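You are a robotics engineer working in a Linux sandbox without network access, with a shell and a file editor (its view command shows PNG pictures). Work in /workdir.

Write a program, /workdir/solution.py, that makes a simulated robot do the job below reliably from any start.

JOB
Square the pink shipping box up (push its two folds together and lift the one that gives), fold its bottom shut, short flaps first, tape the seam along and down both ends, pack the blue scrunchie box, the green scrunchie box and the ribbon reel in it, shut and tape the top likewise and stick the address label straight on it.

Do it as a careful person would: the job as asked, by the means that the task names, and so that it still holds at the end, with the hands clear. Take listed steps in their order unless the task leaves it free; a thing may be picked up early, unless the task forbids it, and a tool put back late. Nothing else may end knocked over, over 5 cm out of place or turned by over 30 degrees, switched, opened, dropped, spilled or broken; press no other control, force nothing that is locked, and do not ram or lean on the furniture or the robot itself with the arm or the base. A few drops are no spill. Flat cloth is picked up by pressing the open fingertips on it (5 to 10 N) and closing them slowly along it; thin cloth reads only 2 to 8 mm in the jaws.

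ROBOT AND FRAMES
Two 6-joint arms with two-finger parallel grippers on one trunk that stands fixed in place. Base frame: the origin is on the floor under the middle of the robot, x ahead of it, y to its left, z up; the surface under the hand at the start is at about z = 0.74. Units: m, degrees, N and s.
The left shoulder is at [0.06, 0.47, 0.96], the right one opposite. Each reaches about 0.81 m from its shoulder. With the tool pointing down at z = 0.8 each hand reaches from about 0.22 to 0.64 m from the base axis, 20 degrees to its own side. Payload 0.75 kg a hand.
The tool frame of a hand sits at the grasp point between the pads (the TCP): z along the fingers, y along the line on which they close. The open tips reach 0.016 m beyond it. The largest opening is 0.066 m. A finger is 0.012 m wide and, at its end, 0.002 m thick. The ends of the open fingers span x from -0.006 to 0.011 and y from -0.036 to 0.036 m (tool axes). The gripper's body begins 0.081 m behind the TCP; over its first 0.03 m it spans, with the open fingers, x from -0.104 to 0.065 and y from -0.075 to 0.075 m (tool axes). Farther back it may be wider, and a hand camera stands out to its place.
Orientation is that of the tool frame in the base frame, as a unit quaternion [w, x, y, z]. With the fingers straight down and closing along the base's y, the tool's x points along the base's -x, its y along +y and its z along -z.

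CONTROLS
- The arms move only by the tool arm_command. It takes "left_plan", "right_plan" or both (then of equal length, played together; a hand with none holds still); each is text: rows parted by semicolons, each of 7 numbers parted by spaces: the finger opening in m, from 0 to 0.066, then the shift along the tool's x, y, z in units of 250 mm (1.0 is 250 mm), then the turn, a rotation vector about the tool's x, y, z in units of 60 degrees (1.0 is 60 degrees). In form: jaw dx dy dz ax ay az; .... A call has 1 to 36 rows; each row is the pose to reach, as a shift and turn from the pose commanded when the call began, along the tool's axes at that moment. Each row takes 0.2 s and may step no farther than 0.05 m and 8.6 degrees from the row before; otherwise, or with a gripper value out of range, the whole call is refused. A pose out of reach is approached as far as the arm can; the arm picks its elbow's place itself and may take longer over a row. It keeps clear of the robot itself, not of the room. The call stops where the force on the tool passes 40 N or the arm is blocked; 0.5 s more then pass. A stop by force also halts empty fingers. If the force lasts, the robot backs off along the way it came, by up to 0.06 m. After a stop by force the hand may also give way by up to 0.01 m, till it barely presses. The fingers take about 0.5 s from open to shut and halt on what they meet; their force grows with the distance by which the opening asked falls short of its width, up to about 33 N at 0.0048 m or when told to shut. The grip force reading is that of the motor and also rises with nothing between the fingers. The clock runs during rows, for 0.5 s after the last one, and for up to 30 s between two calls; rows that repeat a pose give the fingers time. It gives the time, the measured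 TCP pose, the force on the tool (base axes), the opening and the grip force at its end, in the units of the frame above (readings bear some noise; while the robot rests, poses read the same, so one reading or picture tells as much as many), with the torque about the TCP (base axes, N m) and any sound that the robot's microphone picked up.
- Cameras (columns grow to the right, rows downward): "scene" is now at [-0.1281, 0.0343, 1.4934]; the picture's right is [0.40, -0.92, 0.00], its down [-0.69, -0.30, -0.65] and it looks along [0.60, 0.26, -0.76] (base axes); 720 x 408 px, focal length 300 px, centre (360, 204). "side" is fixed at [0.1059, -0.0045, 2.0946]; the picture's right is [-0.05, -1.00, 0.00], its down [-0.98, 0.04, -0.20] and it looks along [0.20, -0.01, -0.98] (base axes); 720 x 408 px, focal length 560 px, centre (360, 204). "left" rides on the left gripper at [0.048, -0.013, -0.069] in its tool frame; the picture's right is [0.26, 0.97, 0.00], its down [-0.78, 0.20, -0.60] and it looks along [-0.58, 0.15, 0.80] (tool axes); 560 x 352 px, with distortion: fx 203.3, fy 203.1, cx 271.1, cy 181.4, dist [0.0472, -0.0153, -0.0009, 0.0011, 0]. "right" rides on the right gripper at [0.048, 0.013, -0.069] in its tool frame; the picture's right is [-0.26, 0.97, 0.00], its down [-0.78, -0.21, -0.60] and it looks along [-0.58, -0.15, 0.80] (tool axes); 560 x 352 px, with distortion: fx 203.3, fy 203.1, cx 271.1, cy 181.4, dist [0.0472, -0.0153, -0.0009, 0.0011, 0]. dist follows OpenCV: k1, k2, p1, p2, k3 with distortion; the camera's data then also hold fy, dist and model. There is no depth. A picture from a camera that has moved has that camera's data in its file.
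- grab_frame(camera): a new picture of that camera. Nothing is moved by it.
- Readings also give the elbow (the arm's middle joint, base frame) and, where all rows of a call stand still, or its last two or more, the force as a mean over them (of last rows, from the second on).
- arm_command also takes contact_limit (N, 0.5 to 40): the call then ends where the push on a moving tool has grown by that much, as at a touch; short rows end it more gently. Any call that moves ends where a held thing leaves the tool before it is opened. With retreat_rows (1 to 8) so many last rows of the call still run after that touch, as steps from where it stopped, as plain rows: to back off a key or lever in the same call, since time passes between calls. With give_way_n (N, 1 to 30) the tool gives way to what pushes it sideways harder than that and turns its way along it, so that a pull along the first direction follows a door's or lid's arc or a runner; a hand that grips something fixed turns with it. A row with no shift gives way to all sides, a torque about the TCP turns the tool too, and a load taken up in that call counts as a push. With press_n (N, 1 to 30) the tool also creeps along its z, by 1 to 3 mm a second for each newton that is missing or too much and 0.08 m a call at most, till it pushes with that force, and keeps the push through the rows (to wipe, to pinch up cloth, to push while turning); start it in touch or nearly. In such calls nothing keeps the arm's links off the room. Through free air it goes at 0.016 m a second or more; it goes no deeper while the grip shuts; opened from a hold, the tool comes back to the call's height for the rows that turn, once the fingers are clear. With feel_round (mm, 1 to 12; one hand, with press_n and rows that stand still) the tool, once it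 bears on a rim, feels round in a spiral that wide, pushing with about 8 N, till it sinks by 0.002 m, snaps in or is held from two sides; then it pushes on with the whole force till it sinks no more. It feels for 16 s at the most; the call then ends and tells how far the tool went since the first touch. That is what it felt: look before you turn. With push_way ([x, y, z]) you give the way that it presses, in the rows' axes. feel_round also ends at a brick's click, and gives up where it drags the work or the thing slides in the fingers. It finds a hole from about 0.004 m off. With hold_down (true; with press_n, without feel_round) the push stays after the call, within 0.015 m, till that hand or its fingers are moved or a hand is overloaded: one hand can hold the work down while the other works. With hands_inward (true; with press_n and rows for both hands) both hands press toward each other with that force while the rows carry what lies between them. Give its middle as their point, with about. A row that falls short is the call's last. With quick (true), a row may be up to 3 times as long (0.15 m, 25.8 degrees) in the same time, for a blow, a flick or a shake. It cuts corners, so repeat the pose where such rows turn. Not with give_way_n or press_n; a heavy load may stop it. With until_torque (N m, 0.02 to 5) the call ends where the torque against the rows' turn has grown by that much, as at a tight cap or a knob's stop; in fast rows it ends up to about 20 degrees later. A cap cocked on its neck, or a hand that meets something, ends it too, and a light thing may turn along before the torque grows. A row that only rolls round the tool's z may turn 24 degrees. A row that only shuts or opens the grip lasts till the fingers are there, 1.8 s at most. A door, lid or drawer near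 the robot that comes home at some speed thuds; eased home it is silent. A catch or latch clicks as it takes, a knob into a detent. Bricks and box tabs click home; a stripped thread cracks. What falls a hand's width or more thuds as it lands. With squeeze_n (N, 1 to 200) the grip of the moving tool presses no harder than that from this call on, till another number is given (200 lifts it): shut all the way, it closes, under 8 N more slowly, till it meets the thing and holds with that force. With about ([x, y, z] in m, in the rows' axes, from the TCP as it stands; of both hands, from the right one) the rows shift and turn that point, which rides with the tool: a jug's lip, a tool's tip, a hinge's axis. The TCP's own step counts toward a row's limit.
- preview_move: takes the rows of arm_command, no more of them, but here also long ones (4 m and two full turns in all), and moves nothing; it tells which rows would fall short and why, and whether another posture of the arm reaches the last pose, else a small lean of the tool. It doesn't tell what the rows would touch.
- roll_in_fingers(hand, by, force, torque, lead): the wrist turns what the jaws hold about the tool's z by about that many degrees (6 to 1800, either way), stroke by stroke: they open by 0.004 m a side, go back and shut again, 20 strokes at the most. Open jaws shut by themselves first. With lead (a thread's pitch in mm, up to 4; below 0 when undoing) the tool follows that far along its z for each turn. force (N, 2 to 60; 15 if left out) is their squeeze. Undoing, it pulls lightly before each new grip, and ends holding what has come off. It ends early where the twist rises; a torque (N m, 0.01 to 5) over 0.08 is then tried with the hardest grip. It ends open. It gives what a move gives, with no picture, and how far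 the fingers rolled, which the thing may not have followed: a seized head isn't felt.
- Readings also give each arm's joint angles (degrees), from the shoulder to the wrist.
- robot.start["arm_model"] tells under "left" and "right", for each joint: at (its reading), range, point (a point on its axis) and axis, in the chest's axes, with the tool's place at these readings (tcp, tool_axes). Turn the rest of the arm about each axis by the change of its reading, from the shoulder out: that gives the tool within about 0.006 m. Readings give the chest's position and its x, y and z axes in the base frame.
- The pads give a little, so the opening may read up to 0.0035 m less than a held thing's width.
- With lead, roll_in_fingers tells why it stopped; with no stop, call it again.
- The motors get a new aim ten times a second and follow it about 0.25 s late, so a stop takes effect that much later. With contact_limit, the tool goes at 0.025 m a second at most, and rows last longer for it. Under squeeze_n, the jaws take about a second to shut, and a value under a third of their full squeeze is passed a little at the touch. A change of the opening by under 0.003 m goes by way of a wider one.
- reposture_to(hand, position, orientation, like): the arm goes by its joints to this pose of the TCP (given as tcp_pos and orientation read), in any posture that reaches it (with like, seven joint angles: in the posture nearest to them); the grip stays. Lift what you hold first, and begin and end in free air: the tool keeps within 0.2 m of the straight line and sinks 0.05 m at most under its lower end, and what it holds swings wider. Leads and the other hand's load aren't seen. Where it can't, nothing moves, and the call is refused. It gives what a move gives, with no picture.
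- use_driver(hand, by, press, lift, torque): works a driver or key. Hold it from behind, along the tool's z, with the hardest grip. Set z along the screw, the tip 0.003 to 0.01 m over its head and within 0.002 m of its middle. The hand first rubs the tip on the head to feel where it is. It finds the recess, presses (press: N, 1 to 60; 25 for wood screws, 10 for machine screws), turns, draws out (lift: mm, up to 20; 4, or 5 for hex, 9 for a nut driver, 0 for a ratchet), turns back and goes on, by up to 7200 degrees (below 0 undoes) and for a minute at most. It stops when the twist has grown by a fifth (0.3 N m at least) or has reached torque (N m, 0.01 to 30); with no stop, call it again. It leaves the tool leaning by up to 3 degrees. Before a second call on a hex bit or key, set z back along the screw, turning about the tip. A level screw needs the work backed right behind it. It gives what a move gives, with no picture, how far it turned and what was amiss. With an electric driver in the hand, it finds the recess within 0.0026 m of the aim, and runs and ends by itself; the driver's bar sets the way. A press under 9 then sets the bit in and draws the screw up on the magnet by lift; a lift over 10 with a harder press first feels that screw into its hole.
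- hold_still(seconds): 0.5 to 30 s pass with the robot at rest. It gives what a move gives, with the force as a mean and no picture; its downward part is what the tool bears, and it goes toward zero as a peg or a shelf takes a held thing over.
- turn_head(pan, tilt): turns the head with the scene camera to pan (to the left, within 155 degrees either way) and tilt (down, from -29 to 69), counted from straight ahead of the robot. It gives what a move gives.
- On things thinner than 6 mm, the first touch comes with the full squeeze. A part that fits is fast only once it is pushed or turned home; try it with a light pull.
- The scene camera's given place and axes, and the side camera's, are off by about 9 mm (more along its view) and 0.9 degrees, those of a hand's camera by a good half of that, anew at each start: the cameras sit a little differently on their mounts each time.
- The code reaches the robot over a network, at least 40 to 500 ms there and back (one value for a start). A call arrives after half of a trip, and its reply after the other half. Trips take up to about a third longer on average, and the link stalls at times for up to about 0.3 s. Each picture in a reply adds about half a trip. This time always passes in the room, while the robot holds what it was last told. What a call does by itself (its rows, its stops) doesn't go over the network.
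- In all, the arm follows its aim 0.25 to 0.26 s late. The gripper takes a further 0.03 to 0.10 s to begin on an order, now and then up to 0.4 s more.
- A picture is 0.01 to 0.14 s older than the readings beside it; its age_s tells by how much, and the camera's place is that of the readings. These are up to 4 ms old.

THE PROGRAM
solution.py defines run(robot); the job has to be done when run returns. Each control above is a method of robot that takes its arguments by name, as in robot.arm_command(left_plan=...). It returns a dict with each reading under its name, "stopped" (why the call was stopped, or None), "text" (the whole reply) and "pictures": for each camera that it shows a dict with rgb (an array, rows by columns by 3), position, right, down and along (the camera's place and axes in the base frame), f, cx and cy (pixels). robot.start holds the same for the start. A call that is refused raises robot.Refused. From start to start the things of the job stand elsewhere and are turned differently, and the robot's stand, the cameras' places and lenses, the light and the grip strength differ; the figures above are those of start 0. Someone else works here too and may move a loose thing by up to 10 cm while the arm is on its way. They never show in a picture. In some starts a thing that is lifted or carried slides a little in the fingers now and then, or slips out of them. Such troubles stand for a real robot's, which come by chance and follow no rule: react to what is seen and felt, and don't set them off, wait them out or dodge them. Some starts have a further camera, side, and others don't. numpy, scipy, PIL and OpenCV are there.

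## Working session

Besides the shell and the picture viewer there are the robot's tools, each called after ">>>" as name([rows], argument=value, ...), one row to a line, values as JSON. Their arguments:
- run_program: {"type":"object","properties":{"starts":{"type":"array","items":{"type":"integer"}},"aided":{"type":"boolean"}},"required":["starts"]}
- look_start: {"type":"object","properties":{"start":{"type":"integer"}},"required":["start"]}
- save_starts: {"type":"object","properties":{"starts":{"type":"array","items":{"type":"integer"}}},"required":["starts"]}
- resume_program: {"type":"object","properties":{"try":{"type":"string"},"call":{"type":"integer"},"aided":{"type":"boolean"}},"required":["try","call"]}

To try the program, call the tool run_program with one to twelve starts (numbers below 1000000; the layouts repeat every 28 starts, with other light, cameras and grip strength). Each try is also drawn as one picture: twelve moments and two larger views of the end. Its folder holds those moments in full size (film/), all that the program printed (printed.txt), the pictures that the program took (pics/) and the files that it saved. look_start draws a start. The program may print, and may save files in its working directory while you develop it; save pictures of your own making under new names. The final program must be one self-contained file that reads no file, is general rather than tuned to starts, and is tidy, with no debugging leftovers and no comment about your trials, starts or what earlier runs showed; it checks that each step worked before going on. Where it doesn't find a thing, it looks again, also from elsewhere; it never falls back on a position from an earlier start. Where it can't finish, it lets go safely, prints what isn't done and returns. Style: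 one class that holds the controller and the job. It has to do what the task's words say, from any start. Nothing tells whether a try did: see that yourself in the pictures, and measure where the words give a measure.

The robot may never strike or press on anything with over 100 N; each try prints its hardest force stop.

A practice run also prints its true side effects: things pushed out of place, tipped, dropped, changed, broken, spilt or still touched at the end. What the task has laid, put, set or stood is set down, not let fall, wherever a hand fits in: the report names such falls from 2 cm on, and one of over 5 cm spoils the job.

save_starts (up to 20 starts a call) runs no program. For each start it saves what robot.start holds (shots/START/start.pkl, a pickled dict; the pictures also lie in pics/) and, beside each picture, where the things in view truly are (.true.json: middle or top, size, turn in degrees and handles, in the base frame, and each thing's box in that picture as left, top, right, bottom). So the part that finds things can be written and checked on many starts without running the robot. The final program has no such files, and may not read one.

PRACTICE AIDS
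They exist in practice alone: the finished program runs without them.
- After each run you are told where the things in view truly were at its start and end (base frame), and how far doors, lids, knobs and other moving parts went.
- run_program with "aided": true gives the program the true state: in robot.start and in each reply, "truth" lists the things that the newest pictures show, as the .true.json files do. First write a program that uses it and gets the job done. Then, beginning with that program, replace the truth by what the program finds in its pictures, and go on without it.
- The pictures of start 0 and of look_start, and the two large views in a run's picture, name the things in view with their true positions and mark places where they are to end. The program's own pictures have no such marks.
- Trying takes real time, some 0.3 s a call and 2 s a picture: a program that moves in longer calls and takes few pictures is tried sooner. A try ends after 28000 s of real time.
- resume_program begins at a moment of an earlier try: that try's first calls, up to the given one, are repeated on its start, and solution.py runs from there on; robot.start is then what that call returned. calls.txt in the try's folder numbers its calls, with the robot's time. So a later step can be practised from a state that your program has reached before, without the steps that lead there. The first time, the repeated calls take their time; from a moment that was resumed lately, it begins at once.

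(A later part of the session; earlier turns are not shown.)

```bash
cd /workdir/dev; wc -l p*.py dbg.py; cat ../mk.sh; cat dbg.py
```

```text
   189 p0_head.py
   400 p1_see.py
   289 p2_ctl.py
   154 p3_look.py
   138 p4_items.py
   172 p5_open.py
   166 p6_box.py
   180 p7_tape.py
   165 p8_pack.py
    31 p9_job.py
   149 dbg.py
  2033 total
#!/bin/bash
# mk.sh eN.py : development build
cd /workdir/dev; cat p0_head.py p1_see.py p2_ctl.py p3_look.py p4_items.py p5_open.py p6_box.py p7_tape.py p8_pack.py p9_job.py dbg.py "$@" > ../solution.py; python3 -c "import ast;ast.parse(open('/workdir/solution.py').read())"


import pickle, time, os, builtins
_LOG=[]
def log(*a):
    if not _LOG: _LOG.append(open('log.txt','w'))
    builtins.print(*a,file=_LOG[0],flush=True)
def f3(v): return '['+' '.join('%.3f'%x for x in v)+']'
def f1(v): return '['+' '.join('%.1f'%x for x in v)+']'
def f0(v): return '['+' '.join('%.0f'%x for x in v)+']'
class Counted:
    def __init__(s,r,n=0): s._r=r; s.n=n; s.start=r.start; s.Refused=r.Refused; s.truth=r.start.get('truth'); s.known={}; s.take(s.truth,0)
    def take(s,truth,t):
        for x in truth or []:
            k=x['name']
            if k=='scrunchie box':
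                near=[n for n in s.known if n.startswith(k)]; 
                if len(near)<2 and all(np.linalg.norm(vec(*s.known[n]['centre'])-x['centre'])>0.02 for n in near): k+=str(len(near))
                else: k=min(near,key=lambda n:np.linalg.norm(vec(*s.known[n]['centre'])-x['centre']))
            s.known[k]=x|{'t':t}
    def __getattr__(s,k):
        f=getattr(s._r,k)
        def g(**kw):
            s.n+=1
            try: o=f(**kw); s.reply=o
            except s.Refused as ex: log('#%d REFUSED'%s.n,k,str(ex)[:200]); raise
            if 'truth' in o: s.truth=o['truth']; s.take(s.truth,o.get('t'))
            return o
        return g
class Dev(Packer):
    verbose=False
    def send(s,rows,options):
        ok=Packer.send(s,rows,options); s.trace(rows[0],ok)
        with open('forces.pkl','ab') as f:
            for h in rows[0]: pickle.dump(dict(n=s.robot.n,h=h,ok=ok,sent=s.sent[h],q=s.read_joints(h),aim=s.joints[h],off=s.offset[h],way=s.way[h],F=s.last[h+'_wrist_force'],T=s.last[h+'_torque'],w=s.width(h),carried=s.carried[h]),f)
        return ok
    def trace(s,hs,ok=True):
        r=s.last
        extra=[l for l in r['text'].split('\n') if l and not l.startswith(('t:','left_','right_','chest','head','left joints','right joints','truth','stops so far'))]
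        for h in hs if s.verbose or not ok else ():
            p,R=s.aim(h); p2,R2=s.here(h)
            log('#%d t%.0f'%(s.robot.n,r['t']),h[0],f3(p),'e',f1((p2-p)*1e3),f1(turn_of(R2@R.T)),'F',f0(r[h+'_wrist_force']),'w%.1f'%(1e3*r[h+'_gripper_width']),'q',f0(s.read_joints(h)))
        if extra and not (len(extra)==1 and 'heard: rip' in extra[0] and 'thud' not in extra[0]): log('   #%d >>'%s.robot.n,' | '.join(extra)[:200])
    def look(s,camera):
        v=Packer.look(s,camera)
        pickle.dump(dict(name=camera,pic=s.robot.reply['pictures'][camera],joints=v.joints,error=s.error[camera].copy(),grey=v.grey,truth=s.robot.truth,known=s.robot.known,t=s.last['t'],things=dict(s.things),box=s.box,tools={h:s.here(h) for h in HANDS}),open('view_%03d_%s.pkl'%(s.robot.n,camera),'wb'))
        return v
    def snap(s,*cams):
        for c in cams: r=s.robot.grab_frame(camera=c)
    def T(s,name):
        l=[t for t in s.robot.truth or [] if t['name']==name]; return l[0] if l else None
    def info(s,tag='',cam=None):
        if cam: s.snap(cam)
        o=[]
        for t in s.robot.truth or []:
            n=t['name']
            if n=='pink shipping box': o.append('BOX %s yaw %s tilt %s'%(f3(t['centre']),t['yaw'],t['tilt']))
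            elif n.startswith('pink') and 'now' in t: o.append('%s=%g'%(n.split()[3][0].upper()+n.split()[4][0],t['now']+0.0)) if abs(t['now'])>0.15 and n[-9:] not in('back wall','ight wall') else None
        log('   #%d'%s.robot.n,tag,' '.join(sorted(o,key=lambda x:(len(x)<12,x[1],x))))
    def note(s,tag):
        s.info('%s t%.0f short %s %s'%(tag,s.last['t'],f0(s.short('left')*1e3),f0(s.short('right')*1e3)))
    def save(s,name,text=''):
        while os.path.exists('ck_%s.pkl'%name) and not DRY: name+='x'
        log('==',name,'call',s.robot.n,text)
        pickle.dump((s.robot.n,{k:v for k,v in s.__dict__.items() if k not in('robot','last')}|{'_truth':s.robot.truth,'_known':s.robot.known}),open('ck_%s.pkl'%name,'wb'))
    def err(s,*names):
        K=s.robot.known; o=[]
        for n in names or s.things:
            p=s.things[n]
            c=[t for k,t in K.items() if k.startswith({'flat box':'pink shipping box','reel':'ribbon reel','gun':'red tape gun','label':'address label'}.get(n,'scrunchie box')) and (n!='flat box' or k=='pink shipping box')]
            if not c: continue
            t=min(c,key=lambda t:np.linalg.norm(vec(*t['centre'][:2])-p[:2])); q=vec(*t['centre'][:2])+(0.075*heading(t['yaw'])[:2] if n=='flat box' else 0)
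            o.append('%s %s %.1f'%(n,f0(1e3*(p[:2]-q)),0 if n=='reel' else wrap(p[2]-t['yaw'],90)))
        log('   ERR',' | '.join(o))
    def remove(s,name,*a):
        log('remove',name,f3(s.things[name]),a[0],a[1][1:],f3(a[2]),'t%.0f'%s.last['t']); Packer.remove(s,name,*a)
    def confirm(s,name,view):
        ok=Packer.confirm(s,name,view); ok or log('confirm',name,ok); return ok
    def see_box(s,shape,guess,spread,cameras=('scene',)):
        V=[]; lk=s.look; s.look=lambda c:V.append(lk(c)) or V[-1]
        try: x=Packer.see_box(s,shape,guess,spread,cameras)
        finally: del s.look
        _,sd,ag=fit([(v,pink,shape) for v in V],x,spread,(2,))
        s.info('box %s %s ag %s'%(f3(x[:2]),f1(x[2:]),f0(ag*100))); return x
    def tbox(s):
        b=s.T('pink shipping box')
        if not b: return None
        return vec(*b['centre'])+(-1 if s.upright else 1)*0.0765*heading(b['yaw']+90),heading(b['yaw']),heading(b['yaw']+90),b['yaw']
    def gun_note(s,slip,agree,placed):
        log('   gun slip',slip is not None and f1(slip[:2])+f0(1e3*slip[2:]),'ag',f0(100*agree),'gf%.0f'%s.last['right_grip_force'])
    def roll_note(s): s.G('L%s'%f0(1e3*s.short('left')))
    def G(s,tag=''):
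        g=s.T('red tape gun'); t=s.tbox(); c,e,n=s.frame(); P=s.here('right'); m=np.array([e,n,UP])@(P[0]+P[1]@s.contact['right']-c-0.003*UP); o=''
        if g and t and g.get('handles'):
            F=np.array([t[1],t[2],UP]); ctr=F@(vec(*g['centre'])-t[0]*(1,1,0)-s.rim()*UP-0.003*UP); d=F@(vec(*g['centre'])-g['handles'][0])
            lean=np.degrees(np.arctan2(d[0],-d[2]))-10.8; u=vec(sin(lean),0,-cos(lean)); v=vec(cos(lean),0,sin(lean)); um=np.array([e,n,UP])@P[1]@s.gun_axes[:,0]
            o='true %s lean %.0f/%.0f tilt %d box %.0f'%(f0(1e3*(ctr+0.141*u-0.051*v)),lean,np.degrees(np.arctan2(um[0],-um[2])),g['tilt'],1e3*e@(t[0]-c))
        log('   #%d'%s.robot.n,tag,'at',f0(1e3*m[::2]),o,'w%.1f'%(1e3*s.width('right')),' '.join(re.findall(r'heard:(.*)',s.last['text'])).replace('rip,','r').replace('rip','r'))
    def items_note(s):
        t=s.tbox()
        if t: log('   items',*('%s %s %.0f/%.0f'%(x['name'][:3],f0(1e3*np.array([t[1],t[2],UP])@(x['centre']-t[0]*(1,1,0))),wrap(x['yaw']-t[3]-90,180),x['tilt']) for x in s.robot.truth if x['name'] in('scrunchie box','ribbon reel') and np.linalg.norm(x['centre']-t[0])<0.12))
    def label_note(s,tag):
        t=s.T('address label'); u=s.T('label feeder'); b=s.tbox()
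        log('   #%d'%s.robot.n,tag,'e',f0(1e3*s.short('left')),'w%.1f'%(1e3*s.width('left')),t and (t['centre'],wrap(t['yaw']+90,180),t['tilt'],t['foot_top_z']),u and (u['centre'][:2],u['yaw']),b and b[3])
    def persist(s,step,hands=HANDS,tries=4):
        def logged(k):
            try: return step(k)
            except Failed as ex:
                import traceback; log('FAILED #%d t%.0f'%(s.robot.n,s.last['t']),ex,' < '.join('%s:%d'%(f.name,f.lineno) for f in traceback.extract_tb(ex.__traceback__)[:0:-1][:3])); s.snap('scene')
                if DRY: raise RuntimeError
                raise
        return Packer.persist(s,logged,hands,min(tries,TRIES))
    def do(s,a=0,b=99):
        if not a: s.last=s.robot.turn_head(pan=-5,tilt=52); s.park(*HANDS)
        for k,(name,step) in list(enumerate(s.steps()))[a:b]:
            s.persist(step); s.save('s%d'%(k+1),'%s t%.0f'%(name,s.last['t']))
            if not k: s.err()
TRIES=3
def begin(robot,ck=None):
    s=Dev(Counted(robot))
    if ck:
        n,d=pickle.load(open('/workdir/runs/%s/ck_%s.pkl'%ck,'rb')); s.robot.n=n; s.__dict__.update(d); s.flaps=vec(*s.flaps); s.robot.known=d['_known']|s.robot.known
    return s

DRY=bool(os.environ.get('DRY'))
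if DRY:
    Dev.sees_flat=lambda s,h:True; Dev.see_box=lambda s,sh,g,*a:vec(*g); Dev.calibrate=lambda s,k:s.take_stock(); Dev.confirm=lambda s,n,v:True
    Dev.clasp=lambda s,h,a,b:s.grip(h,0) or True; Dev.carry=lambda s,h,n,t,w,**o:s.go(**{h:w},**o)
    _sv=Packer.survey; Dev.survey=lambda s,*n,**k:_sv(s,*n) if not s.things else None
    _k=[0]
    def _span(s): _k[0]+=1; return 0.3-0.006*_k[0] if 'flat box' in s.things else 0.217
    _rl=Packer.roll; Dev.roll=lambda s,*a,**k:_rl(s,*a,**k) or True; Dev.span=_span; Dev.width=lambda s,h:0.019 if s.carried[h] and h=='right' else Packer.width(s,h); _tm=Packer.tape_missing; Dev.tape_missing=lambda s:_tm(s) and []; _ib=Packer.in_box; Dev.in_box=lambda s,n:_ib(s,n) or True
    Dev.see_label=lambda s,m,a,b:(m,s.box[2],0); Dev.see_held_gun=lambda s:None; _sh=Packer.short; Dev.short=lambda s,h:_sh(s,h)*(s.force[h] is FREE or not s.force[h].any())
    _sd=Packer.send
    def _send(s,rows,o):
        for h in rows[0]:
            worst=min((s.room(h,*forward(h,r[h][1]),r[h][3],('box','flat box','table')),i) for i,r in enumerate(rows))
            if worst[0]<0.002:
                import inspect; p,R=forward(h,rows[worst[1]][h][1]); W=s.walls; near=min(W,key=lambda k:1 if k in('box','flat box','table') else min(gap_to(w,p+hand_points(h,rows[worst[1]][h][3])@R.T).min() for w in W[k]))
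                log('TIGHT',h,near,'%.0f'%(1e3*worst[0]),f3(p),[f.function for f in inspect.stack()[2:7] if f.function not in('go','move','travel','both','logged','persist')])
        return _sd(s,rows,o)
    Dev.send=_send

def run(robot):
    import traceback
    try: main(robot)
    except Exception as ex:
        if DRY: raise
        log('CRASH',repr(ex),' < '.join('%s:%d'%(f.name,f.lineno) for f in traceback.extract_tb(ex.__traceback__)[::-1]))
```

```bash
cd /workdir/dev; cat p2_ctl.py
```

```text
class Packer:
    def __init__(self, robot):
        self.robot = robot
        self.last = robot.start
        self.offset = {h: np.zeros(6) for h in HANDS}  # true joint angles less the readings
        self.trim = {h: np.zeros((2, 6)) for h in HANDS}  # learnt lag of each joint, going down and up
        self.way = {h: np.zeros(6) for h in HANDS}  # which way each joint last went, -1 to 1
        self.carried = {h: None for h in HANDS}
        self.jaw = {h: OPEN for h in HANDS}
        self.force = {h: FREE for h in HANDS}  # the push that the tool is to exert
        self.contact = {h: TIP for h in HANDS}  # where it does so, in the tool frame
        self.joints = {h: self.read_joints(h) for h in HANDS}  # true angles aimed at
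        self.sent = {h: self.read_pose(h) for h in HANDS}  # the pose that the robot was told
        self.unsure = set(HANDS)  # hands whose told pose is not exactly known
        self.heard = []
        self.error = {"left": np.zeros(12), "right": np.zeros(12), "scene": np.zeros(6)}  # see View.correct
        self.grey = {}
        self.things = {}  # name: x, y and yaw
        self.walls = {"table": [(0.5, 0, 0, 2, 2, TABLE)], "platform": [(-0.11, 0, 0, 0.6, 2, 0.838)]}  # see gap_to
        self.missed = []  # poses in which the fingers failed to take an item
        self.edges = None  # the table's near x and left y
        self.leaflet = 0.53  # nothing tall stands nearer than this
        self.box = None  # the opened box's middle (x, y), its yaw and the angle between its walls
        self.upright = False
        self.flaps = np.zeros(4)  # see standing_carton
        self.gun_axes = self.gun_home = None  # the held gun's axes in the tool frame, and where it first lay

    # ------------------------------------------------------------------ arm control

    def read_joints(self, hand):
        """The joint angles as read; the tool's pose gives them with less noise."""
        q = np.delete(np.array(self.last[hand + "_joint angles"], float), 2)
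        steady = inverse(hand, *self.read_pose(hand), q)
        return steady if steady is not None and np.abs(steady - q).max() < 0.6 else q

    def read_pose(self, hand):
        w, x, y, z = self.last[hand + "_orientation"]
        return vec(*self.last[hand + "_tcp_pos"]), Rotation.from_quat([x, y, z, w]).as_matrix()

    def here(self, hand):
        """Where the tool truly is."""
        q = self.read_joints(hand)
        p, R = forward(hand, q + self.offset[hand])
        return p + self.read_pose(hand)[0] - forward(hand, q)[0], R

    def aim(self, hand):
        return forward(hand, self.joints[hand])

    def short(self, hand):
        """How far the tool lies off its aim: what it touches pushes it this way."""
        return self.here(hand)[0] - self.aim(hand)[0]

    def tip(self, hand):
        p, R = self.here(hand)
        return p + R @ TIP

    def span(self):
        return np.linalg.norm(self.tip("left") - self.tip("right"))

    def width(self, hand):
        return self.last[hand + "_gripper_width"]

    def command_for(self, hand, q, way, force):
        """The pose to ask for so that the soft joints come to the true angles q, and push with that force."""
        loads = joint_loads(hand, q, self.carried[hand])
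        down, up = self.trim[hand]
        lag = SAG * loads - way * (DRAG + DRAG_PER_LOAD * np.abs(loads)) + (up + down + way * (up - down)) / 2
        asked = q - self.offset[hand] - lag + GIVE * joint_efforts(hand, q, force, self.contact[hand])
        asked[2] = max(asked[2], 14.0)
        return forward(hand, asked)

    def reach(self, hand, p, R, like=None):
        q = inverse(hand, p, R, like)
        if q is None or not within_limits(q - self.offset[hand]):
            raise Unreachable(f"the {hand} hand cannot reach {np.round(p, 3)}")
        return q

    def play(self, tracks, **options):
        """Runs tracks (hand: list of true joint angles, opening and push) together. False if the robot stopped."""
        count = max(len(track) for track in tracks.values())
        state = {h: (self.sent[h], self.joints[h], self.way[h]) for h in tracks}
        rows = []
        for k in range(count):
            goal, parts = {}, 1
            for hand, track in tracks.items():
                q, jaw, force = track[min(k, len(track) - 1)]
                pose, before, way = state[hand][:3]
                way = np.clip(way + 6 * (q - before) / DRAG, -1, 1)
                goal[hand] = (self.command_for(hand, q, way, force), q, way, jaw, force)
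                parts = max(parts, np.linalg.norm(goal[hand][0][0] - pose[0]) / 0.048,
                            np.linalg.norm(turn_of(pose[1].T @ goal[hand][0][1])) / 8.4)
            parts = int(np.ceil(parts))
            for i in range(1, parts + 1):
                rows.append({h: (blend(state[h][0], goal[h][0], i / parts), *goal[h][1:]) for h in tracks})
            state = goal
        calls = int(np.ceil(len(rows) / 36))
        for k in range(calls):
            if not self.send(rows[k * len(rows) // calls:(k + 1) * len(rows) // calls], options):
                return False
        return True

    def send(self, rows, options):
        plans = {}
        for hand in rows[0]:
            p0, R0 = self.sent[hand]
            numbers = [(jaw, *(R0.T @ (p - p0) / 0.25), *(turn_of(R0.T @ R) / 60))
                       for (p, R), _, _, jaw, _ in (row[hand] for row in rows)]
            plans[hand + "_plan"] = "; ".join(" ".join(f"{x:.5f}" for x in row) for row in numbers)
        self.last = self.robot.arm_command(**plans, **options)
        for hand in rows[0]:
            self.sent[hand], self.joints[hand], self.way[hand], self.jaw[hand], self.force[hand] = rows[-1][hand]
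        self.heard += re.findall(r"\w+", " ".join(re.findall(r"heard:(.*)", self.last["text"])))
        astray = [h for h in rows[0] if np.linalg.norm(self.short(h)) > 0.008 and f"{h} hand out of reach" in self.last["text"]]
        for hand in rows[0] if self.last["stopped"] else astray:
            self.joints[hand] = self.read_joints(hand) + self.offset[hand]
            self.way[hand], self.force[hand] = np.zeros(6), FREE
            self.sent[hand] = self.read_pose(hand)
            self.unsure.add(hand)
        return not self.last["stopped"] and not astray

    def lines(self, ways, speed, turn):
        """Tracks for straight lines through (position, axes, opening, push); None or left out means unchanged."""
        now = {h: (*self.aim(h), self.jaw[h], self.force[h]) for h in ways}
        q = {h: self.joints[h] for h in ways}
        tracks = {h: [] for h in ways}
        for k in range(max(len(way) for way in ways.values())):
            goal, steps = {}, 1
            for hand, way in ways.items():
                given = (*(way[k] if k < len(way) else ()), None, None, None, None)
                goal[hand] = tuple(old if new is None else new for old, new in zip(now[hand], given))
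                steps = max(steps, np.linalg.norm(goal[hand][0] - now[hand][0]) / (0.2 * speed),
                            np.linalg.norm(goal[hand][3] - now[hand][3]) / 4,
                            np.linalg.norm(turn_of(now[hand][1].T @ goal[hand][1])) / (0.2 * turn))
            steps = int(np.ceil(steps - 1e-6))
            for hand in ways:
                for i in range(1, steps + 1):
                    q[hand] = self.reach(hand, *blend(now[hand], goal[hand], i / steps), q[hand])
                    tracks[hand].append((q[hand], goal[hand][2], now[hand][3] + i / steps * (goal[hand][3] - now[hand][3])))
            now = goal
        return tracks

    def go(self, left=None, right=None, speed=0.15, turn=36, **options):
        ways = {h: w if isinstance(w, list) else [w] for h, w in zip(HANDS, (left, right)) if w}
        return self.play(self.lines(ways, speed, turn), **options)

    def both(self, pairs, **options):
        return self.go(left=[pair[0] for pair in pairs], right=[pair[1] for pair in pairs], **options)

    def move(self, hand, p=None, R=None, jaw=None, **options):
        return self.go(**{hand: (p, R, jaw)}, **options)

    def shift(self, hand, by, **options):
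        return self.go(**{hand: (self.aim(hand)[0] + by, None, None, FREE)}, **options)

    def grip(self, hand, jaw, **options):
        return self.play({hand: [(self.joints[hand], jaw, self.force[hand])] * 2}, **options)

    def clasp(self, hand, thinnest, thickest):
        """Shuts the fingers; true if they hold something of the right width."""
        self.grip(hand, 0)
        if not thinnest < self.width(hand) < thickest:
            self.grip(hand, 0)
        return thinnest < self.width(hand) < thickest

    def carry(self, hand, name, thinnest, way, **options):
        if not self.go(**{hand: way}, **options) or self.width(hand) < thinnest:
            raise Failed(f"the {name} did not stay in the {hand} hand, or it met something")

    def learn(self, *hands):
        """After a move through free air: takes what each joint still lags into its trim."""
        for hand in hands:
            error = np.clip(self.read_joints(hand) + self.offset[hand] - self.joints[hand], -0.6, 0.6)
            self.trim[hand][0] += 0.6 * error * (self.way[hand] < -0.9)
            self.trim[hand][1] += 0.6 * error * (self.way[hand] > 0.9)

    def wait(self, seconds):
        self.last = self.robot.hold_still(seconds=seconds)

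    def jump(self, hand, q):
        """Lets the robot go to these joint angles by itself, which also makes the told pose known."""
        way = np.clip(6 * (q - self.joints[hand]) / DRAG, -1, 1)
        pose = self.command_for(hand, q, way, FREE)
        x, y, z, w = Rotation.from_matrix(pose[1]).as_quat()
        try:
            self.last = self.robot.reposture_to(hand=hand, position=pose[0].tolist(),
                                                orientation=[float(v) for v in (w, x, y, z)],
                                                like=np.insert(q - self.offset[hand], 2, 0).tolist())
        except self.robot.Refused:
            return False
        self.sent[hand], self.joints[hand], self.way[hand], self.force[hand] = pose, q, way, FREE
        self.unsure.discard(hand)
        return True

    # ------------------------------------------------------------------ ways through the room

    def room(self, hand, p, R, jaw=None, ignore=()):
        """How far the hand in this pose keeps from everything."""
        points = p + hand_points(hand, self.jaw[hand] if jaw is None else jaw) @ R.T
        if self.carried[hand]:
            points = np.vstack([points, p + self.carried[hand][2] @ R.T])
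        x, y, z = points.T
        gaps = [gap_to(wall, points) for name, walls in self.walls.items() if name not in ignore for wall in walls]
        return float(np.min([*gaps, np.max([0.8 * (self.leaflet - x) + 0.5 * (z - TABLE), y - 0.06, z - 1.01], axis=0)]))

    def fits(self, hand, poses, raised=False, jaw=None, ignore=(), stretch=0.58):
        """The least room along these poses; below 0 also where the arm cannot follow them with ease."""
        try:
            q, least = self.posture(hand, *poses[0][:2], raised), 1.0
            for p, R, *_ in poses:
                before, q = q, self.reach(hand, p, R, q)
                far = np.linalg.norm(p - 0.2 * R[:, 2] - SHOULDER[hand])
                if far > stretch or np.abs(q - before).max() > 100 or not within_limits(q, 7) or abs(q[4]) < 6:
                    return -1.0
                least = min(least, self.room(hand, p, R, jaw, ignore))
            return least
        except Unreachable:
            return -1.0

    def posture(self, hand, p, R, raised=False):
        """Joint angles for a pose, with the wrist bent down or raised."""
        return self.reach(hand, p, R, vec(0, 0, 0, 0, -1e6 if raised else 1e6, 0))

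    def sweep(self, hand, *postures):
        """The track through these joint angles with all joints turning evenly."""
        track, start = [], self.joints[hand]
        for q in postures:
            steps = int(np.ceil((np.abs(q - start) / (4.5, 4.5, 4.5, 7, 7, 8)).max() - 0.01))
            track += [(start + (q - start) * (i + 1) / steps, self.jaw[hand], FREE) for i in range(steps)]
            start = q
        return track or [(start, self.jaw[hand], FREE)]

    def route(self, hand, goal):
        """A track to the joint angles goal that keeps clear of everything, rising on the way as far as needed."""
        ends = [(*forward(hand, q), q) for q in (self.joints[hand], goal)]
        rooms = [self.room(hand, p, R) for p, R, _ in ends]
        options = []
        for rise, inward, roll_first in product(np.arange(0, 0.29, 0.04), (0, 0.5), (0, 0.5, -0.5)):
            level = min(p[2] for p, _, _ in ends) + rise
            over = [inverse(hand, p + max(level - p[2], 0) * (UP + inward * unit((SHOULDER[hand] - p) * (1, 1, 0))), R, q)
                    for p, R, q in ends]
            if any(q is None or not within_limits(q - self.offset[hand]) for q in over):
                continue
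            middle = over[0] + (over[1] - over[0]) * (0.5 + roll_first * vec(0, 0, 0, 1, -1, 0))
            track = self.sweep(hand, over[0], middle, over[1], goal)
            spare = 1.0
            for q, *_ in track:
                p, R = forward(hand, q)
                needed = min(0.025, *(room + 0.3 * np.linalg.norm(p - end[0]) for room, end in zip(rooms, ends)))
                spare = min(spare, self.room(hand, p, R) - needed)
            if spare > -0.003:
                return track
            options.append((spare, len(options), track))
        return max(options)[2] if options else self.sweep(hand, goal)

    def travel(self, **goals):
        """Takes hands through free air to these joint angles."""
        for attempt in range(3):
            for hand in self.unsure & set(goals):
                self.jump(hand, self.read_joints(hand) + self.offset[hand] - vec(0, 1, 0, 0, 0, 0))
            self.play({hand: self.route(hand, q) for hand, q in goals.items()})
            off = {hand: np.abs(self.read_joints(hand) + self.offset[hand] - q) for hand, q in goals.items()}
            for hand in goals:
                if np.linalg.norm(self.short(hand)) < 0.01 and hand not in self.unsure and off[hand].max() > 25:
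                    self.jump(hand, goals[hand])
            if all(np.linalg.norm(self.here(hand)[0] - forward(hand, q)[0]) < 0.012 for hand, q in goals.items()):
                return self.learn(*goals)
            self.unsure.update(goals)
        raise Failed("an arm does not get where it is sent")

    def bring(self, left=None, right=None, raised=False):
        """Takes hands through free air to these poses."""
        self.travel(**{hand: self.posture(hand, *pose[:2], raised) for hand, pose in zip(HANDS, (left, right)) if pose})

    def park(self, *hands):
        """Takes hands out of the scene camera's view of the table."""
        self.travel(**{h: self.posture(h, vec(0.27, -0.39 * MIRROR[h] - 0.02, 1.08), tool(-UP, x=vec(-1, 0, 0))) for h in hands})

    def withdraw(self, *hands):
        """Lets go, backs hands away from whatever they touch, and parks them."""
        for hand in hands:
            if 0.0008 < self.width(hand) and self.jaw[hand] == 0:
                self.grip(hand, min(self.width(hand) + 0.016, OPEN))
            self.carried[hand] = None
            p, R = self.aim(hand)
            for away in (0.04 * UP - 0.05 * R[:, 2], -0.05 * R[:, 2]):
                if self.room(hand, p, R) < 0.03 and inverse(hand, p + away, R) is not None:
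                    self.shift(hand, away, speed=0.08)
                    break
        self.park(*hands)
```

```bash
cd /workdir/dev; cat p7_tape.py p9_job.py
```

```text
    # ------------------------------------------------------------------ taping

    def gun_grip_at(self, place):
        """Pose of the right hand on the handle of a gun that lies at this place."""
        u = heading(place[2])
        return vec(*place[:2], 0) + rz(place[2]) @ GUN_GRIP, tool(cos(GUN_PITCH) * u - sin(GUN_PITCH) * UP, x=-u)

    def take_gun(self, attempt):
        if attempt or "gun" not in self.walls:
            self.survey("gun", hands=["right"])
        seen = self.things["gun"]
        p, R = self.gun_grip_at(seen)
        self.jaw["right"] = 0.05
        self.bring(right=(p - 0.06 * R[:, 2] + 0.06 * UP, R @ ry(-10)), raised=True)
        if not self.confirm("gun", self.look("right")) or np.linalg.norm(self.things["gun"][:2] - seen[:2]) > 0.02:
            raise Failed("the tape gun is no longer where it was")
        self.err("gun")
        place = self.things["gun"]
        p, R = self.gun_grip_at(place)
        self.move("right", p - 0.045 * R[:, 2], R, speed=0.1)
        self.learn("right")
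        if not self.move("right", p, speed=0.06) or not self.clasp("right", 0.019, 0.025):
            raise Failed("the fingers missed the tape gun's handle")
        self.gun_axes = R.T @ rz(place[2]) @ ry(3)
        if self.gun_home is None:
            self.gun_home = place
        body = np.vstack([*gun_handle((0, 0, 0)), gun_roll((0, 0, 0))[0][::3], ROLLER + 0.027 * UP, ROLLER - 0.027 * UP])
        self.carried["right"] = 0.3, self.gun_axes @ vec(0.07, 0.015, 0), (body - GUN_GRIP) @ self.gun_axes.T
        self.contact["right"] = self.gun_axes @ (ROLLER - GUN_GRIP)
        del self.walls["gun"]
        self.carry("right", "tape gun", 0.015, [(p + 0.02 * UP,), (p + 0.12 * UP, R @ ry(-20))], speed=0.08)

    def return_gun(self):
        """Lays the gun back where it first lay, unless it has left the hand."""
        p, R = self.gun_grip_at(self.gun_home)
        self.bring(right=(p + 0.12 * UP, R @ ry(-20)), raised=True)
        if self.width("right") > 0.015:
            self.go(right=[(p + 0.02 * UP, R), (p + 0.001 * UP,)], speed=0.06)
            self.carried["right"] = None
            self.grip("right", 0.05)
            self.go(right=[(p - 0.05 * R[:, 2],), (p - 0.06 * R[:, 2] + 0.1 * UP, R @ ry(-15))])
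            self.put_on_map("gun", self.gun_home)
        self.carried["right"], self.contact["right"] = None, TIP

    def gun_pose(self, along, height, lean, against=0.0, down=0.0):
        """Way point of the right hand that has the roller's middle this far along the seam and over the flaps,
        and pushes with it along the seam and down. The gun is turned off square only as far as the arm needs."""
        c, e, n = self.frame()
        square = np.column_stack([sin(lean) * e - cos(lean) * UP, cos(lean) * e + sin(lean) * UP, -n]) @ self.gun_axes.T
        for turn in range(10):
            R = rz(-turn * np.sign(along)) @ square
            p = c + along * e + (0.003 + height) * UP - R @ self.contact["right"]
            q = inverse("right", p, R, vec(0, 0, 0, 0, -1e6, 0))
            if q is not None and q[2] > 28 and q[3] > 0 and within_limits(q - self.offset["right"], 2):
                break
        return p, R, None, against * e - down * UP

    def see_held_gun(self):
        """Measures how the gun sits in the hand: it may have turned both ways, and slid along and across its handle."""
        view, (p, R) = self.look("scene"), self.here("right")

        def axes(slip):
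            return self.gun_axes @ ry(slip[0]) @ rz(slip[1])

        def placed(points, slip):
            return p + slip[4:] + (points - GUN_GRIP + vec(slip[2], 0, slip[3])) @ (R @ axes(slip)).T

        terms = [(view, hue, lambda slip, shape=shape: [placed(solid, slip) for solid in shape((0, 0, 0))])
                 for hue, shape in ((red, gun_handle), (amber, gun_tape))]
        best, slip = np.zeros(2), None
        for turn, slide in ((0, 0), (-7, 0), (7, 0), (0, 0.01), (0, -0.01)):
            found, _, agree = fit(terms, (turn, 0, 0, slide, 0, 0, 0), (5, 1.2, 0.006, 0.005, 0.0025, 0.0025, 0.0025), (12, 8, 5, 3, 2))
            if agree.sum() > best.sum() + 0.05:
                best, slip = agree, found
            if best.min() > 0.5:
                break
        self.gun_note(slip, best, placed)
        if best.mean() > 0.3:
            self.contact["right"] = (placed(ROLLER, slip) - p) @ R
            self.gun_axes = axes(slip)

    def roll(self, *spots, speed=0.035):
        """Takes the roller through these spots (see gun_pose); true if tape is heard to come off the roll."""
        before = len(self.heard)
        self.carry("right", "tape gun", 0.015, [self.gun_pose(*spot) for spot in spots], speed=speed, turn=15)
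        self.roll_note()
        return "rip" in self.heard[before:]

    def tape_right_end(self):
        """Rolls up the right end. The gun gives in the fingers, so the hand goes deeper till the tape takes."""
        self.roll((END + 0.038, 0.03, 10), (END + 0.034, -0.047, 10), speed=0.08)
        self.learn("right")
        for wall in END + vec(0.01, -0.002, -0.012):
            if self.roll((wall, -0.047, 10), (wall, -0.047, 10, -PUSH), (wall, -0.018, 10, -PUSH)):
                return self.roll((wall, -0.002, 10, -PUSH))
            self.roll((END + 0.03, -0.02, 10), (END + 0.03, -0.047, 10), speed=0.06)
        raise Failed("the tape does not take on the right end")

    def tape_seam(self, top):
        """Rolls along the seam and on past its end, as the roller may trail; halfway the left hand makes room."""
        self.roll((END + 0.011, 0.016, 10), (END - 0.003, 0.015, 11), (END - 0.005, top + 0.001, 13, 0, PUSH), (0.028, top, 15, 0, PUSH))
        c, e, n = self.frame()
        slant = tool(0.65 * e - 0.55 * n - 0.52 * UP, x=-UP)
        spot = c - 0.05 * e + 0.056 * n + 0.003 * UP - slant @ TIP
        self.shift("left", 0.04 * UP)
        self.go(left=[(spot + 0.035 * UP, slant, 0.0)])
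        self.go(left=[(spot + 0.012 * UP,), (spot,), (spot, None, None, -20 * UP)], speed=0.05)
        self.see_standing()
        self.roll((-0.06, top, 18, 0, PUSH), (-END + 0.005, top - 0.001, 20, 0, PUSH), (-END - 0.04, top, 20, 0, PUSH / 2))

    def tape_left_end(self):
        """Rolls down the left end, with the gun leant so far that its blade keeps off the box."""
        self.roll((-END - 0.042, 0.006, 30), (-END - 0.034, -0.004, 50), (-END - 0.02, -0.014, 62))
        for wall in -END + vec(-0.003, 0.008, 0.018):
            self.roll((wall, -0.014, 62), (wall, -0.014, 62, PUSH))
            whole = "snap" not in self.heard
            taken = self.roll((wall + 0.001, -0.028, 65, PUSH), (wall + 0.002, -0.041, 68, PUSH))
            if taken:
                break
            self.roll((wall - 0.016, -0.041, 66), (wall - 0.016, -0.014, 62), speed=0.06)
        self.roll((wall - 0.005, -0.041, 67), (-END - 0.028, -0.038, 56), (-END - 0.036, -0.025, 35), (-END - 0.032, 0.04, 20))
        return whole

    def lay_tape(self, attempt):
        """With the left hand holding the flaps: lays one strip over the box. True if it went on in one piece."""
        self.bring(right=self.gun_pose(END + 0.037, 0.055, 10), raised=True)
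        self.see_held_gun()
        self.go(left=(None, None, None, -22 * UP))
        self.see_standing()
        self.save("t%d" % self.upright)
        self.tape_right_end()
        self.heard = []
        self.tape_seam(0.006 - 0.002 * attempt)
        whole = self.tape_left_end()
        self.roll((0, 0.06, 20), (0.1, 0.06, 10), speed=0.08)
        self.shift("left", 0.06 * UP)
        return whole

    def use_gun(self, attempt, again):
        self.take_gun(again)
        try:
            return self.lay_tape(attempt)
        finally:
            self.return_gun()

    def tape_missing(self):
        """The parts of the box that are no yellower along their middle than beside it."""
        c, e, n = self.frame()
        self.jaw.update(dict.fromkeys(HANDS, OPEN))
        self.bring(*[(c - 0.18 * inward + 0.085 * UP, tool(cos(70) * inward - sin(70) * UP, x=-inward)) for inward in (e, -e)])
        views = {hand: self.look(hand) for hand in HANDS}
        self.park(*HANDS)
        self.see_standing()
        c, e, n = self.frame()
        parts = {"seam": (self.look("scene"), c + np.outer(np.linspace(-0.09, 0.09, 19), e) + 0.004 * UP)}
        for hand in HANDS:
            parts[hand + " end"] = views[hand], c + MIRROR[hand] * END * e - np.outer(np.linspace(0.012, 0.03, 5), UP)

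        def taped(view, line):
            blues = np.array([view.share(lambda r, b, light: b, line + aside * n) for aside in (-0.042, 0.042, -0.005, 0, 0.005)])
            return blues[:2].max(0) - blues[2:].mean(0) > 0.22

        log('   tape', *('%s %s' % (k, ''.join('%d' % x for x in taped(*part))) for k, part in parts.items()))
        return [name for name, part in parts.items() if taped(*part).mean() < 0.9]

    def tape(self, attempt):
        """Tapes the shut flaps and puts the gun back."""
        if attempt:
            self.see_standing()
            hold, slant = self.seam_hold()
            self.jaw["left"] = OPEN
            self.bring(left=(hold + 0.07 * UP, slant), raised=True)
            self.go(left=[(hold + 0.012 * UP,), (hold,), (hold, None, None, -10 * UP)], speed=0.06)
        whole = self.persist(lambda again: self.use_gun(attempt, again), ["right"])
        missing = self.tape_missing()
        if missing:
            raise Failed("no tape is seen on the " + " and the ".join(missing))
        if not whole:
            raise Failed("the tape tore on the way")

    # ------------------------------------------------------------------ the job

    def persist(self, step, hands=HANDS, tries=4):
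        """Runs a step; where it fails, backs the hands off and tries again."""
        for attempt in range(tries):
            try:
                return step(attempt)
            except Failed as trouble:
                print(f"Try {attempt + 1}: {trouble}.")
                self.withdraw(*hands)
                if attempt == tries - 1 or isinstance(trouble, Spoilt):
                    raise

    def steps(self):
        return [("measuring the table", self.calibrate), ("opening the box", self.open_flat), ("standing it up", self.stand_up),
                ("squaring it", self.square), ("shutting its bottom", self.shut), ("taping its bottom", self.tape),
                ("turning it over", self.turn_over), *((f"packing the {name}", partial(self.pack, name)) for name in ITEMS),
                ("shutting its top", self.shut), ("taping its top", self.tape), ("labelling it", self.stick_label)]

    def work(self):
        self.last = self.robot.turn_head(pan=-5, tilt=52)
        self.park(*HANDS)
        steps = self.steps()
        for done, (_, step) in enumerate(steps):
            try:
                self.persist(step)
            except (Failed, self.robot.Refused) as trouble:
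                print(f"Stopped, as {trouble}. Not done: {', '.join(name for name, _ in steps[done:])}.")
                return
        print("The box is packed, taped and labelled.")
```

```bash
cd /workdir/runs; for k in 211 198; do echo "=== $k"; grep -a -v "^   #.* at \[" 085_start$k/log.txt | cut -c1-230 | tail -45; done
```

```text
=== 211
== s1 call 40 measuring the table t93
   ERR flat box [1 1] 0.7 | blue box [1 -1] -1.1 | green box [1 -2] 0.2 | reel [-2 0] 0.0 | gun [8 1] 2.3 | label [-3 -1] 1.4
remove blue box [0.421 0.027 34.925] left ((30, 0.023), 0) [0.432 0.094 0.000] t93
remove reel [0.554 -0.024 0.000] left ((44, 0.023), -7) [0.300 0.083 0.000] t123
== c call 83 
FAILED #83 t197 the left hand cannot reach [ 0.57  -0.037  0.807] reach:664 < posture:810 < bring:861
remove reel [0.293 0.077 0.000] left ((30, 0.023), 0) [0.300 0.204 0.000] t202
== cx call 113 
FAILED #113 t257 the left hand cannot reach [ 0.571 -0.046  0.807] reach:664 < posture:810 < bring:861
== cxx call 133 
FAILED #133 t299 the left hand cannot reach [ 0.571 -0.05   0.807] reach:664 < posture:810 < bring:861
CRASH Unreachable('the left hand cannot reach [ 0.571 -0.05   0.807]') reach:664 < posture:810 < bring:861 < open_flat:1280 < logged:1991 < persist:1861 < persist:1996 < do:2000 < main:2034 < run:2030
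=== 198
== s10 call 256 packing the reel t603
   #259 bent t610 short [1 -1 2] [2 -2 -1] BOX [0.423 -0.073 0.790] yaw -89.0 tilt 90 Bb=90.1 Fb=90.1 Lb=89.8 Rb=89.8 Ft=0.6 Lt=122.9 Rt=133 Lw=88.7
   #262 short flaps t637 short [-1 2 2] [1 -0 -1] BOX [0.423 -0.073 0.790] yaw -89.0 tilt 90 Fb=90 Lb=89.7 Rb=89.7 Bt=-1.4 Ft=0.6 Lt=75.9 Rt=80.5 Lw=88.7
== g1 call 262 
   #265 box [0.344 -0.073] [-88.8 88.7] ag [69] BOX [0.423 -0.073 0.790] yaw -89.0 tilt 90 Bb=90 Fb=90 Lb=89.7 Bt=-1.4 Ft=0.6 Lt=75.9 Rt=80.5 Lw=88.7
   #272 box [0.349 -0.165] [-67.5 88.1] ag [85 44] BOX [0.425 -0.139 0.790] yaw -67.0 tilt 90 Bb=89.9 Fb=90 Lb=89.7 Bt=-1.3 Ft=0.4 Lt=75.8 Rt=80.4 Lw=88.8
   #274 pressed t665 short [1 -1 2] [1 0 2] BOX [0.425 -0.139 0.790] yaw -67.0 tilt 90 Bb=89.9 Fb=89.9 Lb=89.7 Rb=89.7 Bt=-1.3 Ft=0.4 Lt=95.1 Rt=91.3 Lw=88.8
   #275 long 30 w3.7 t667 short [3 2 4] [-0 1 0] BOX [0.422 -0.134 0.790] yaw -65.0 tilt 90 Bb=89.9 Fb=89.9 Lb=89.7 Rb=89.7 Bt=-1.3 Ft=22.2 Lt=96.1 Rt=92.2 Lw=88.7
   #276 long 73 w3.7 t669 short [1 -1 6] [0 0 0] BOX [0.423 -0.136 0.790] yaw -65.0 tilt 90 Bb=89.9 Fb=89.9 Lb=89.7 Rb=89.7 Bt=-1.3 Ft=65.5 Lt=96.5 Rt=92.5 Lw=88.7
   #282 long 30 w3.2 t681 short [-4 1 3] [1 2 4] BOX [0.426 -0.136 0.790] yaw -66.0 tilt 90 Bb=89.9 Fb=89.9 Rb=89.7 Bt=24.8 Ft=90.3 Lt=90 Rt=90 Lw=88.7
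   #283 long 73 w3.0 t684 short [-1 -0 4] [2 0 4] BOX [0.427 -0.137 0.790] yaw -66.0 tilt 90 Fb=89.9 Lb=89.7 Rb=89.7 Bt=68.9 Ft=90.3 Lt=90 Rt=90 Lw=88.7
   #288 held t698 short [3 -1 2] [-2 -0 -2] BOX [0.426 -0.136 0.790] yaw -66.0 tilt 90 Bb=90 Fb=90 Lb=89.7 Bt=85.9 Ft=85.9 Lt=89.5 Rt=89.5 Lw=88.7
== s11 call 288 shutting its top t698
   ERR gun [6 9] 1.7
   gun slip [-0.9 1.0][-4 -2 1 -1 1] ag [83 50] gf20
   #298 box [0.353 -0.164] [-66.4 87.8] ag [100] BOX [0.426 -0.136 0.790] yaw -66.0 tilt 90 Bb=90 Fb=90 Lb=89.7 Bt=90.3 Ft=90 Lt=90 Rt=90 Lw=88.7
== t1 call 298 
   #308 box [0.356 -0.167] [-65.9 89.1] ag [78] BOX [0.427 -0.136 0.790] yaw -66.0 tilt 90 Bb=90 Fb=90 Lb=89.7 Bt=90.3 Ft=90.3 Lt=90 Rt=90 Lw=88.7
#313 t761 r [0.249 0.077 0.892] e [0.0 0.0 -0.0] [0.0 0.0 0.0] F [0 -18 -1] w22.7 q [89 64 43 110 -96 45]
   #313 >> stopped in row 7 (right hand): the force on the tool passed its limit at 40 N (the readings are from after the stop); the commanded pose is now the measured one
#315 t764 r [0.248 0.082 0.953] e [0.0 0.0 -0.0] [0.0 0.0 0.0] F [-0 4 -2] w22.7 q [89 62 35 109 -100 34]
   #315 >> stopped in row 4 (right hand): the force on the tool passed its limit at 40 N (the readings are from after the stop); the commanded pose is now the measured one
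#317 t767 r [0.393 0.033 1.025] e [0.0 0.0 -0.0] [0.0 0.0 0.0] F [-2 -12 -4] w23.2 q [75 56 49 85 -93 38]
   #317 >> heard: snap | stopped in row 9 (right hand): the force on the tool passed its limit at 40 N (the readings are from after the stop); the commanded pose is now the measured one
#319 t769 r [0.401 0.034 1.033] e [0.0 0.0 -0.0] [0.0 0.0 0.0] F [-3 -11 -3] w23.0 q [74 55 53 80 -91 40]
   #319 >> stopped in row 4 (right hand): the force on the tool passed its limit at 40 N (the readings are from after the stop); the commanded pose is now the measured one
FAILED #319 t769 an arm does not get where it is sent travel:857 < bring:861 < return_gun:1545
   #323 >> heard: thud
FAILED #332 t792 cannot find the gun survey:932 < take_gun:1519 < use_gun:1649
FAILED #343 t808 cannot find the gun survey:932 < take_gun:1519 < use_gun:1649
FAILED #345 t809 cannot find the gun survey:932 < take_gun:1519 < use_gun:1649
#349 t820 l [0.451 0.295 1.510] e [-0.8 0.7 0.2] [0.0 0.0 0.0] F [8 -2 2] w0.0 q [24 -13 74 57 -4 -0]
#349 t820 r [0.270 -0.410 1.080] e [-2.5 -0.5 1.0] [0.0 -0.1 -0.0] F [-0 -1 -0] w39.0 q [15 -27 112 1 94 18]
   #349 >> left hand out of reach, approached as far as the arm can: row 8 (row 8: the arm can't take that pose from this posture; short by 0.015 m and 5.0 degrees)
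   #353 box [0.365 -0.179] [-63.4 90.0] ag [86] BOX [0.436 -0.147 0.790] yaw -64.0 tilt 90 Bb=90 Rb=89.7 Bt=90.3 Ft=90.3 Lt=90 Rt=90 Lw=88.7
FAILED #364 t850 cannot find the gun survey:932 < take_gun:1519 < use_gun:1649
FAILED #375 t865 cannot find the gun survey:932 < take_gun:1519 < use_gun:1649
FAILED #386 t882 cannot find the gun survey:932 < take_gun:1519 < use_gun:1649
FAILED #388 t883 cannot find the gun survey:932 < take_gun:1519 < use_gun:1649
   #392 box [0.365 -0.180] [-63.1 90.3] ag [88] BOX [0.436 -0.147 0.790] yaw -64.0 tilt 90 Bb=90 Rb=89.7 Bt=90.3 Ft=90.2 Lt=90 Rt=90 Lw=88.7
FAILED #403 t913 cannot find the gun survey:932 < take_gun:1519 < use_gun:1649
FAILED #414 t929 cannot find the gun survey:932 < take_gun:1519 < use_gun:1649
FAILED #425 t944 cannot find the gun survey:932 < take_gun:1519 < use_gun:1649
FAILED #427 t945 cannot find the gun survey:932 < take_gun:1519 < use_gun:1649
CRASH Failed('cannot find the gun') survey:932 < take_gun:1519 < use_gun:1649 < <lambda>:1683 < logged:1991 < persist:1861 < persist:1996 < tape:1683 < logged:1991 < persist:1861 < persist:1996 < do:2000 < main:2034 < run:2030
```

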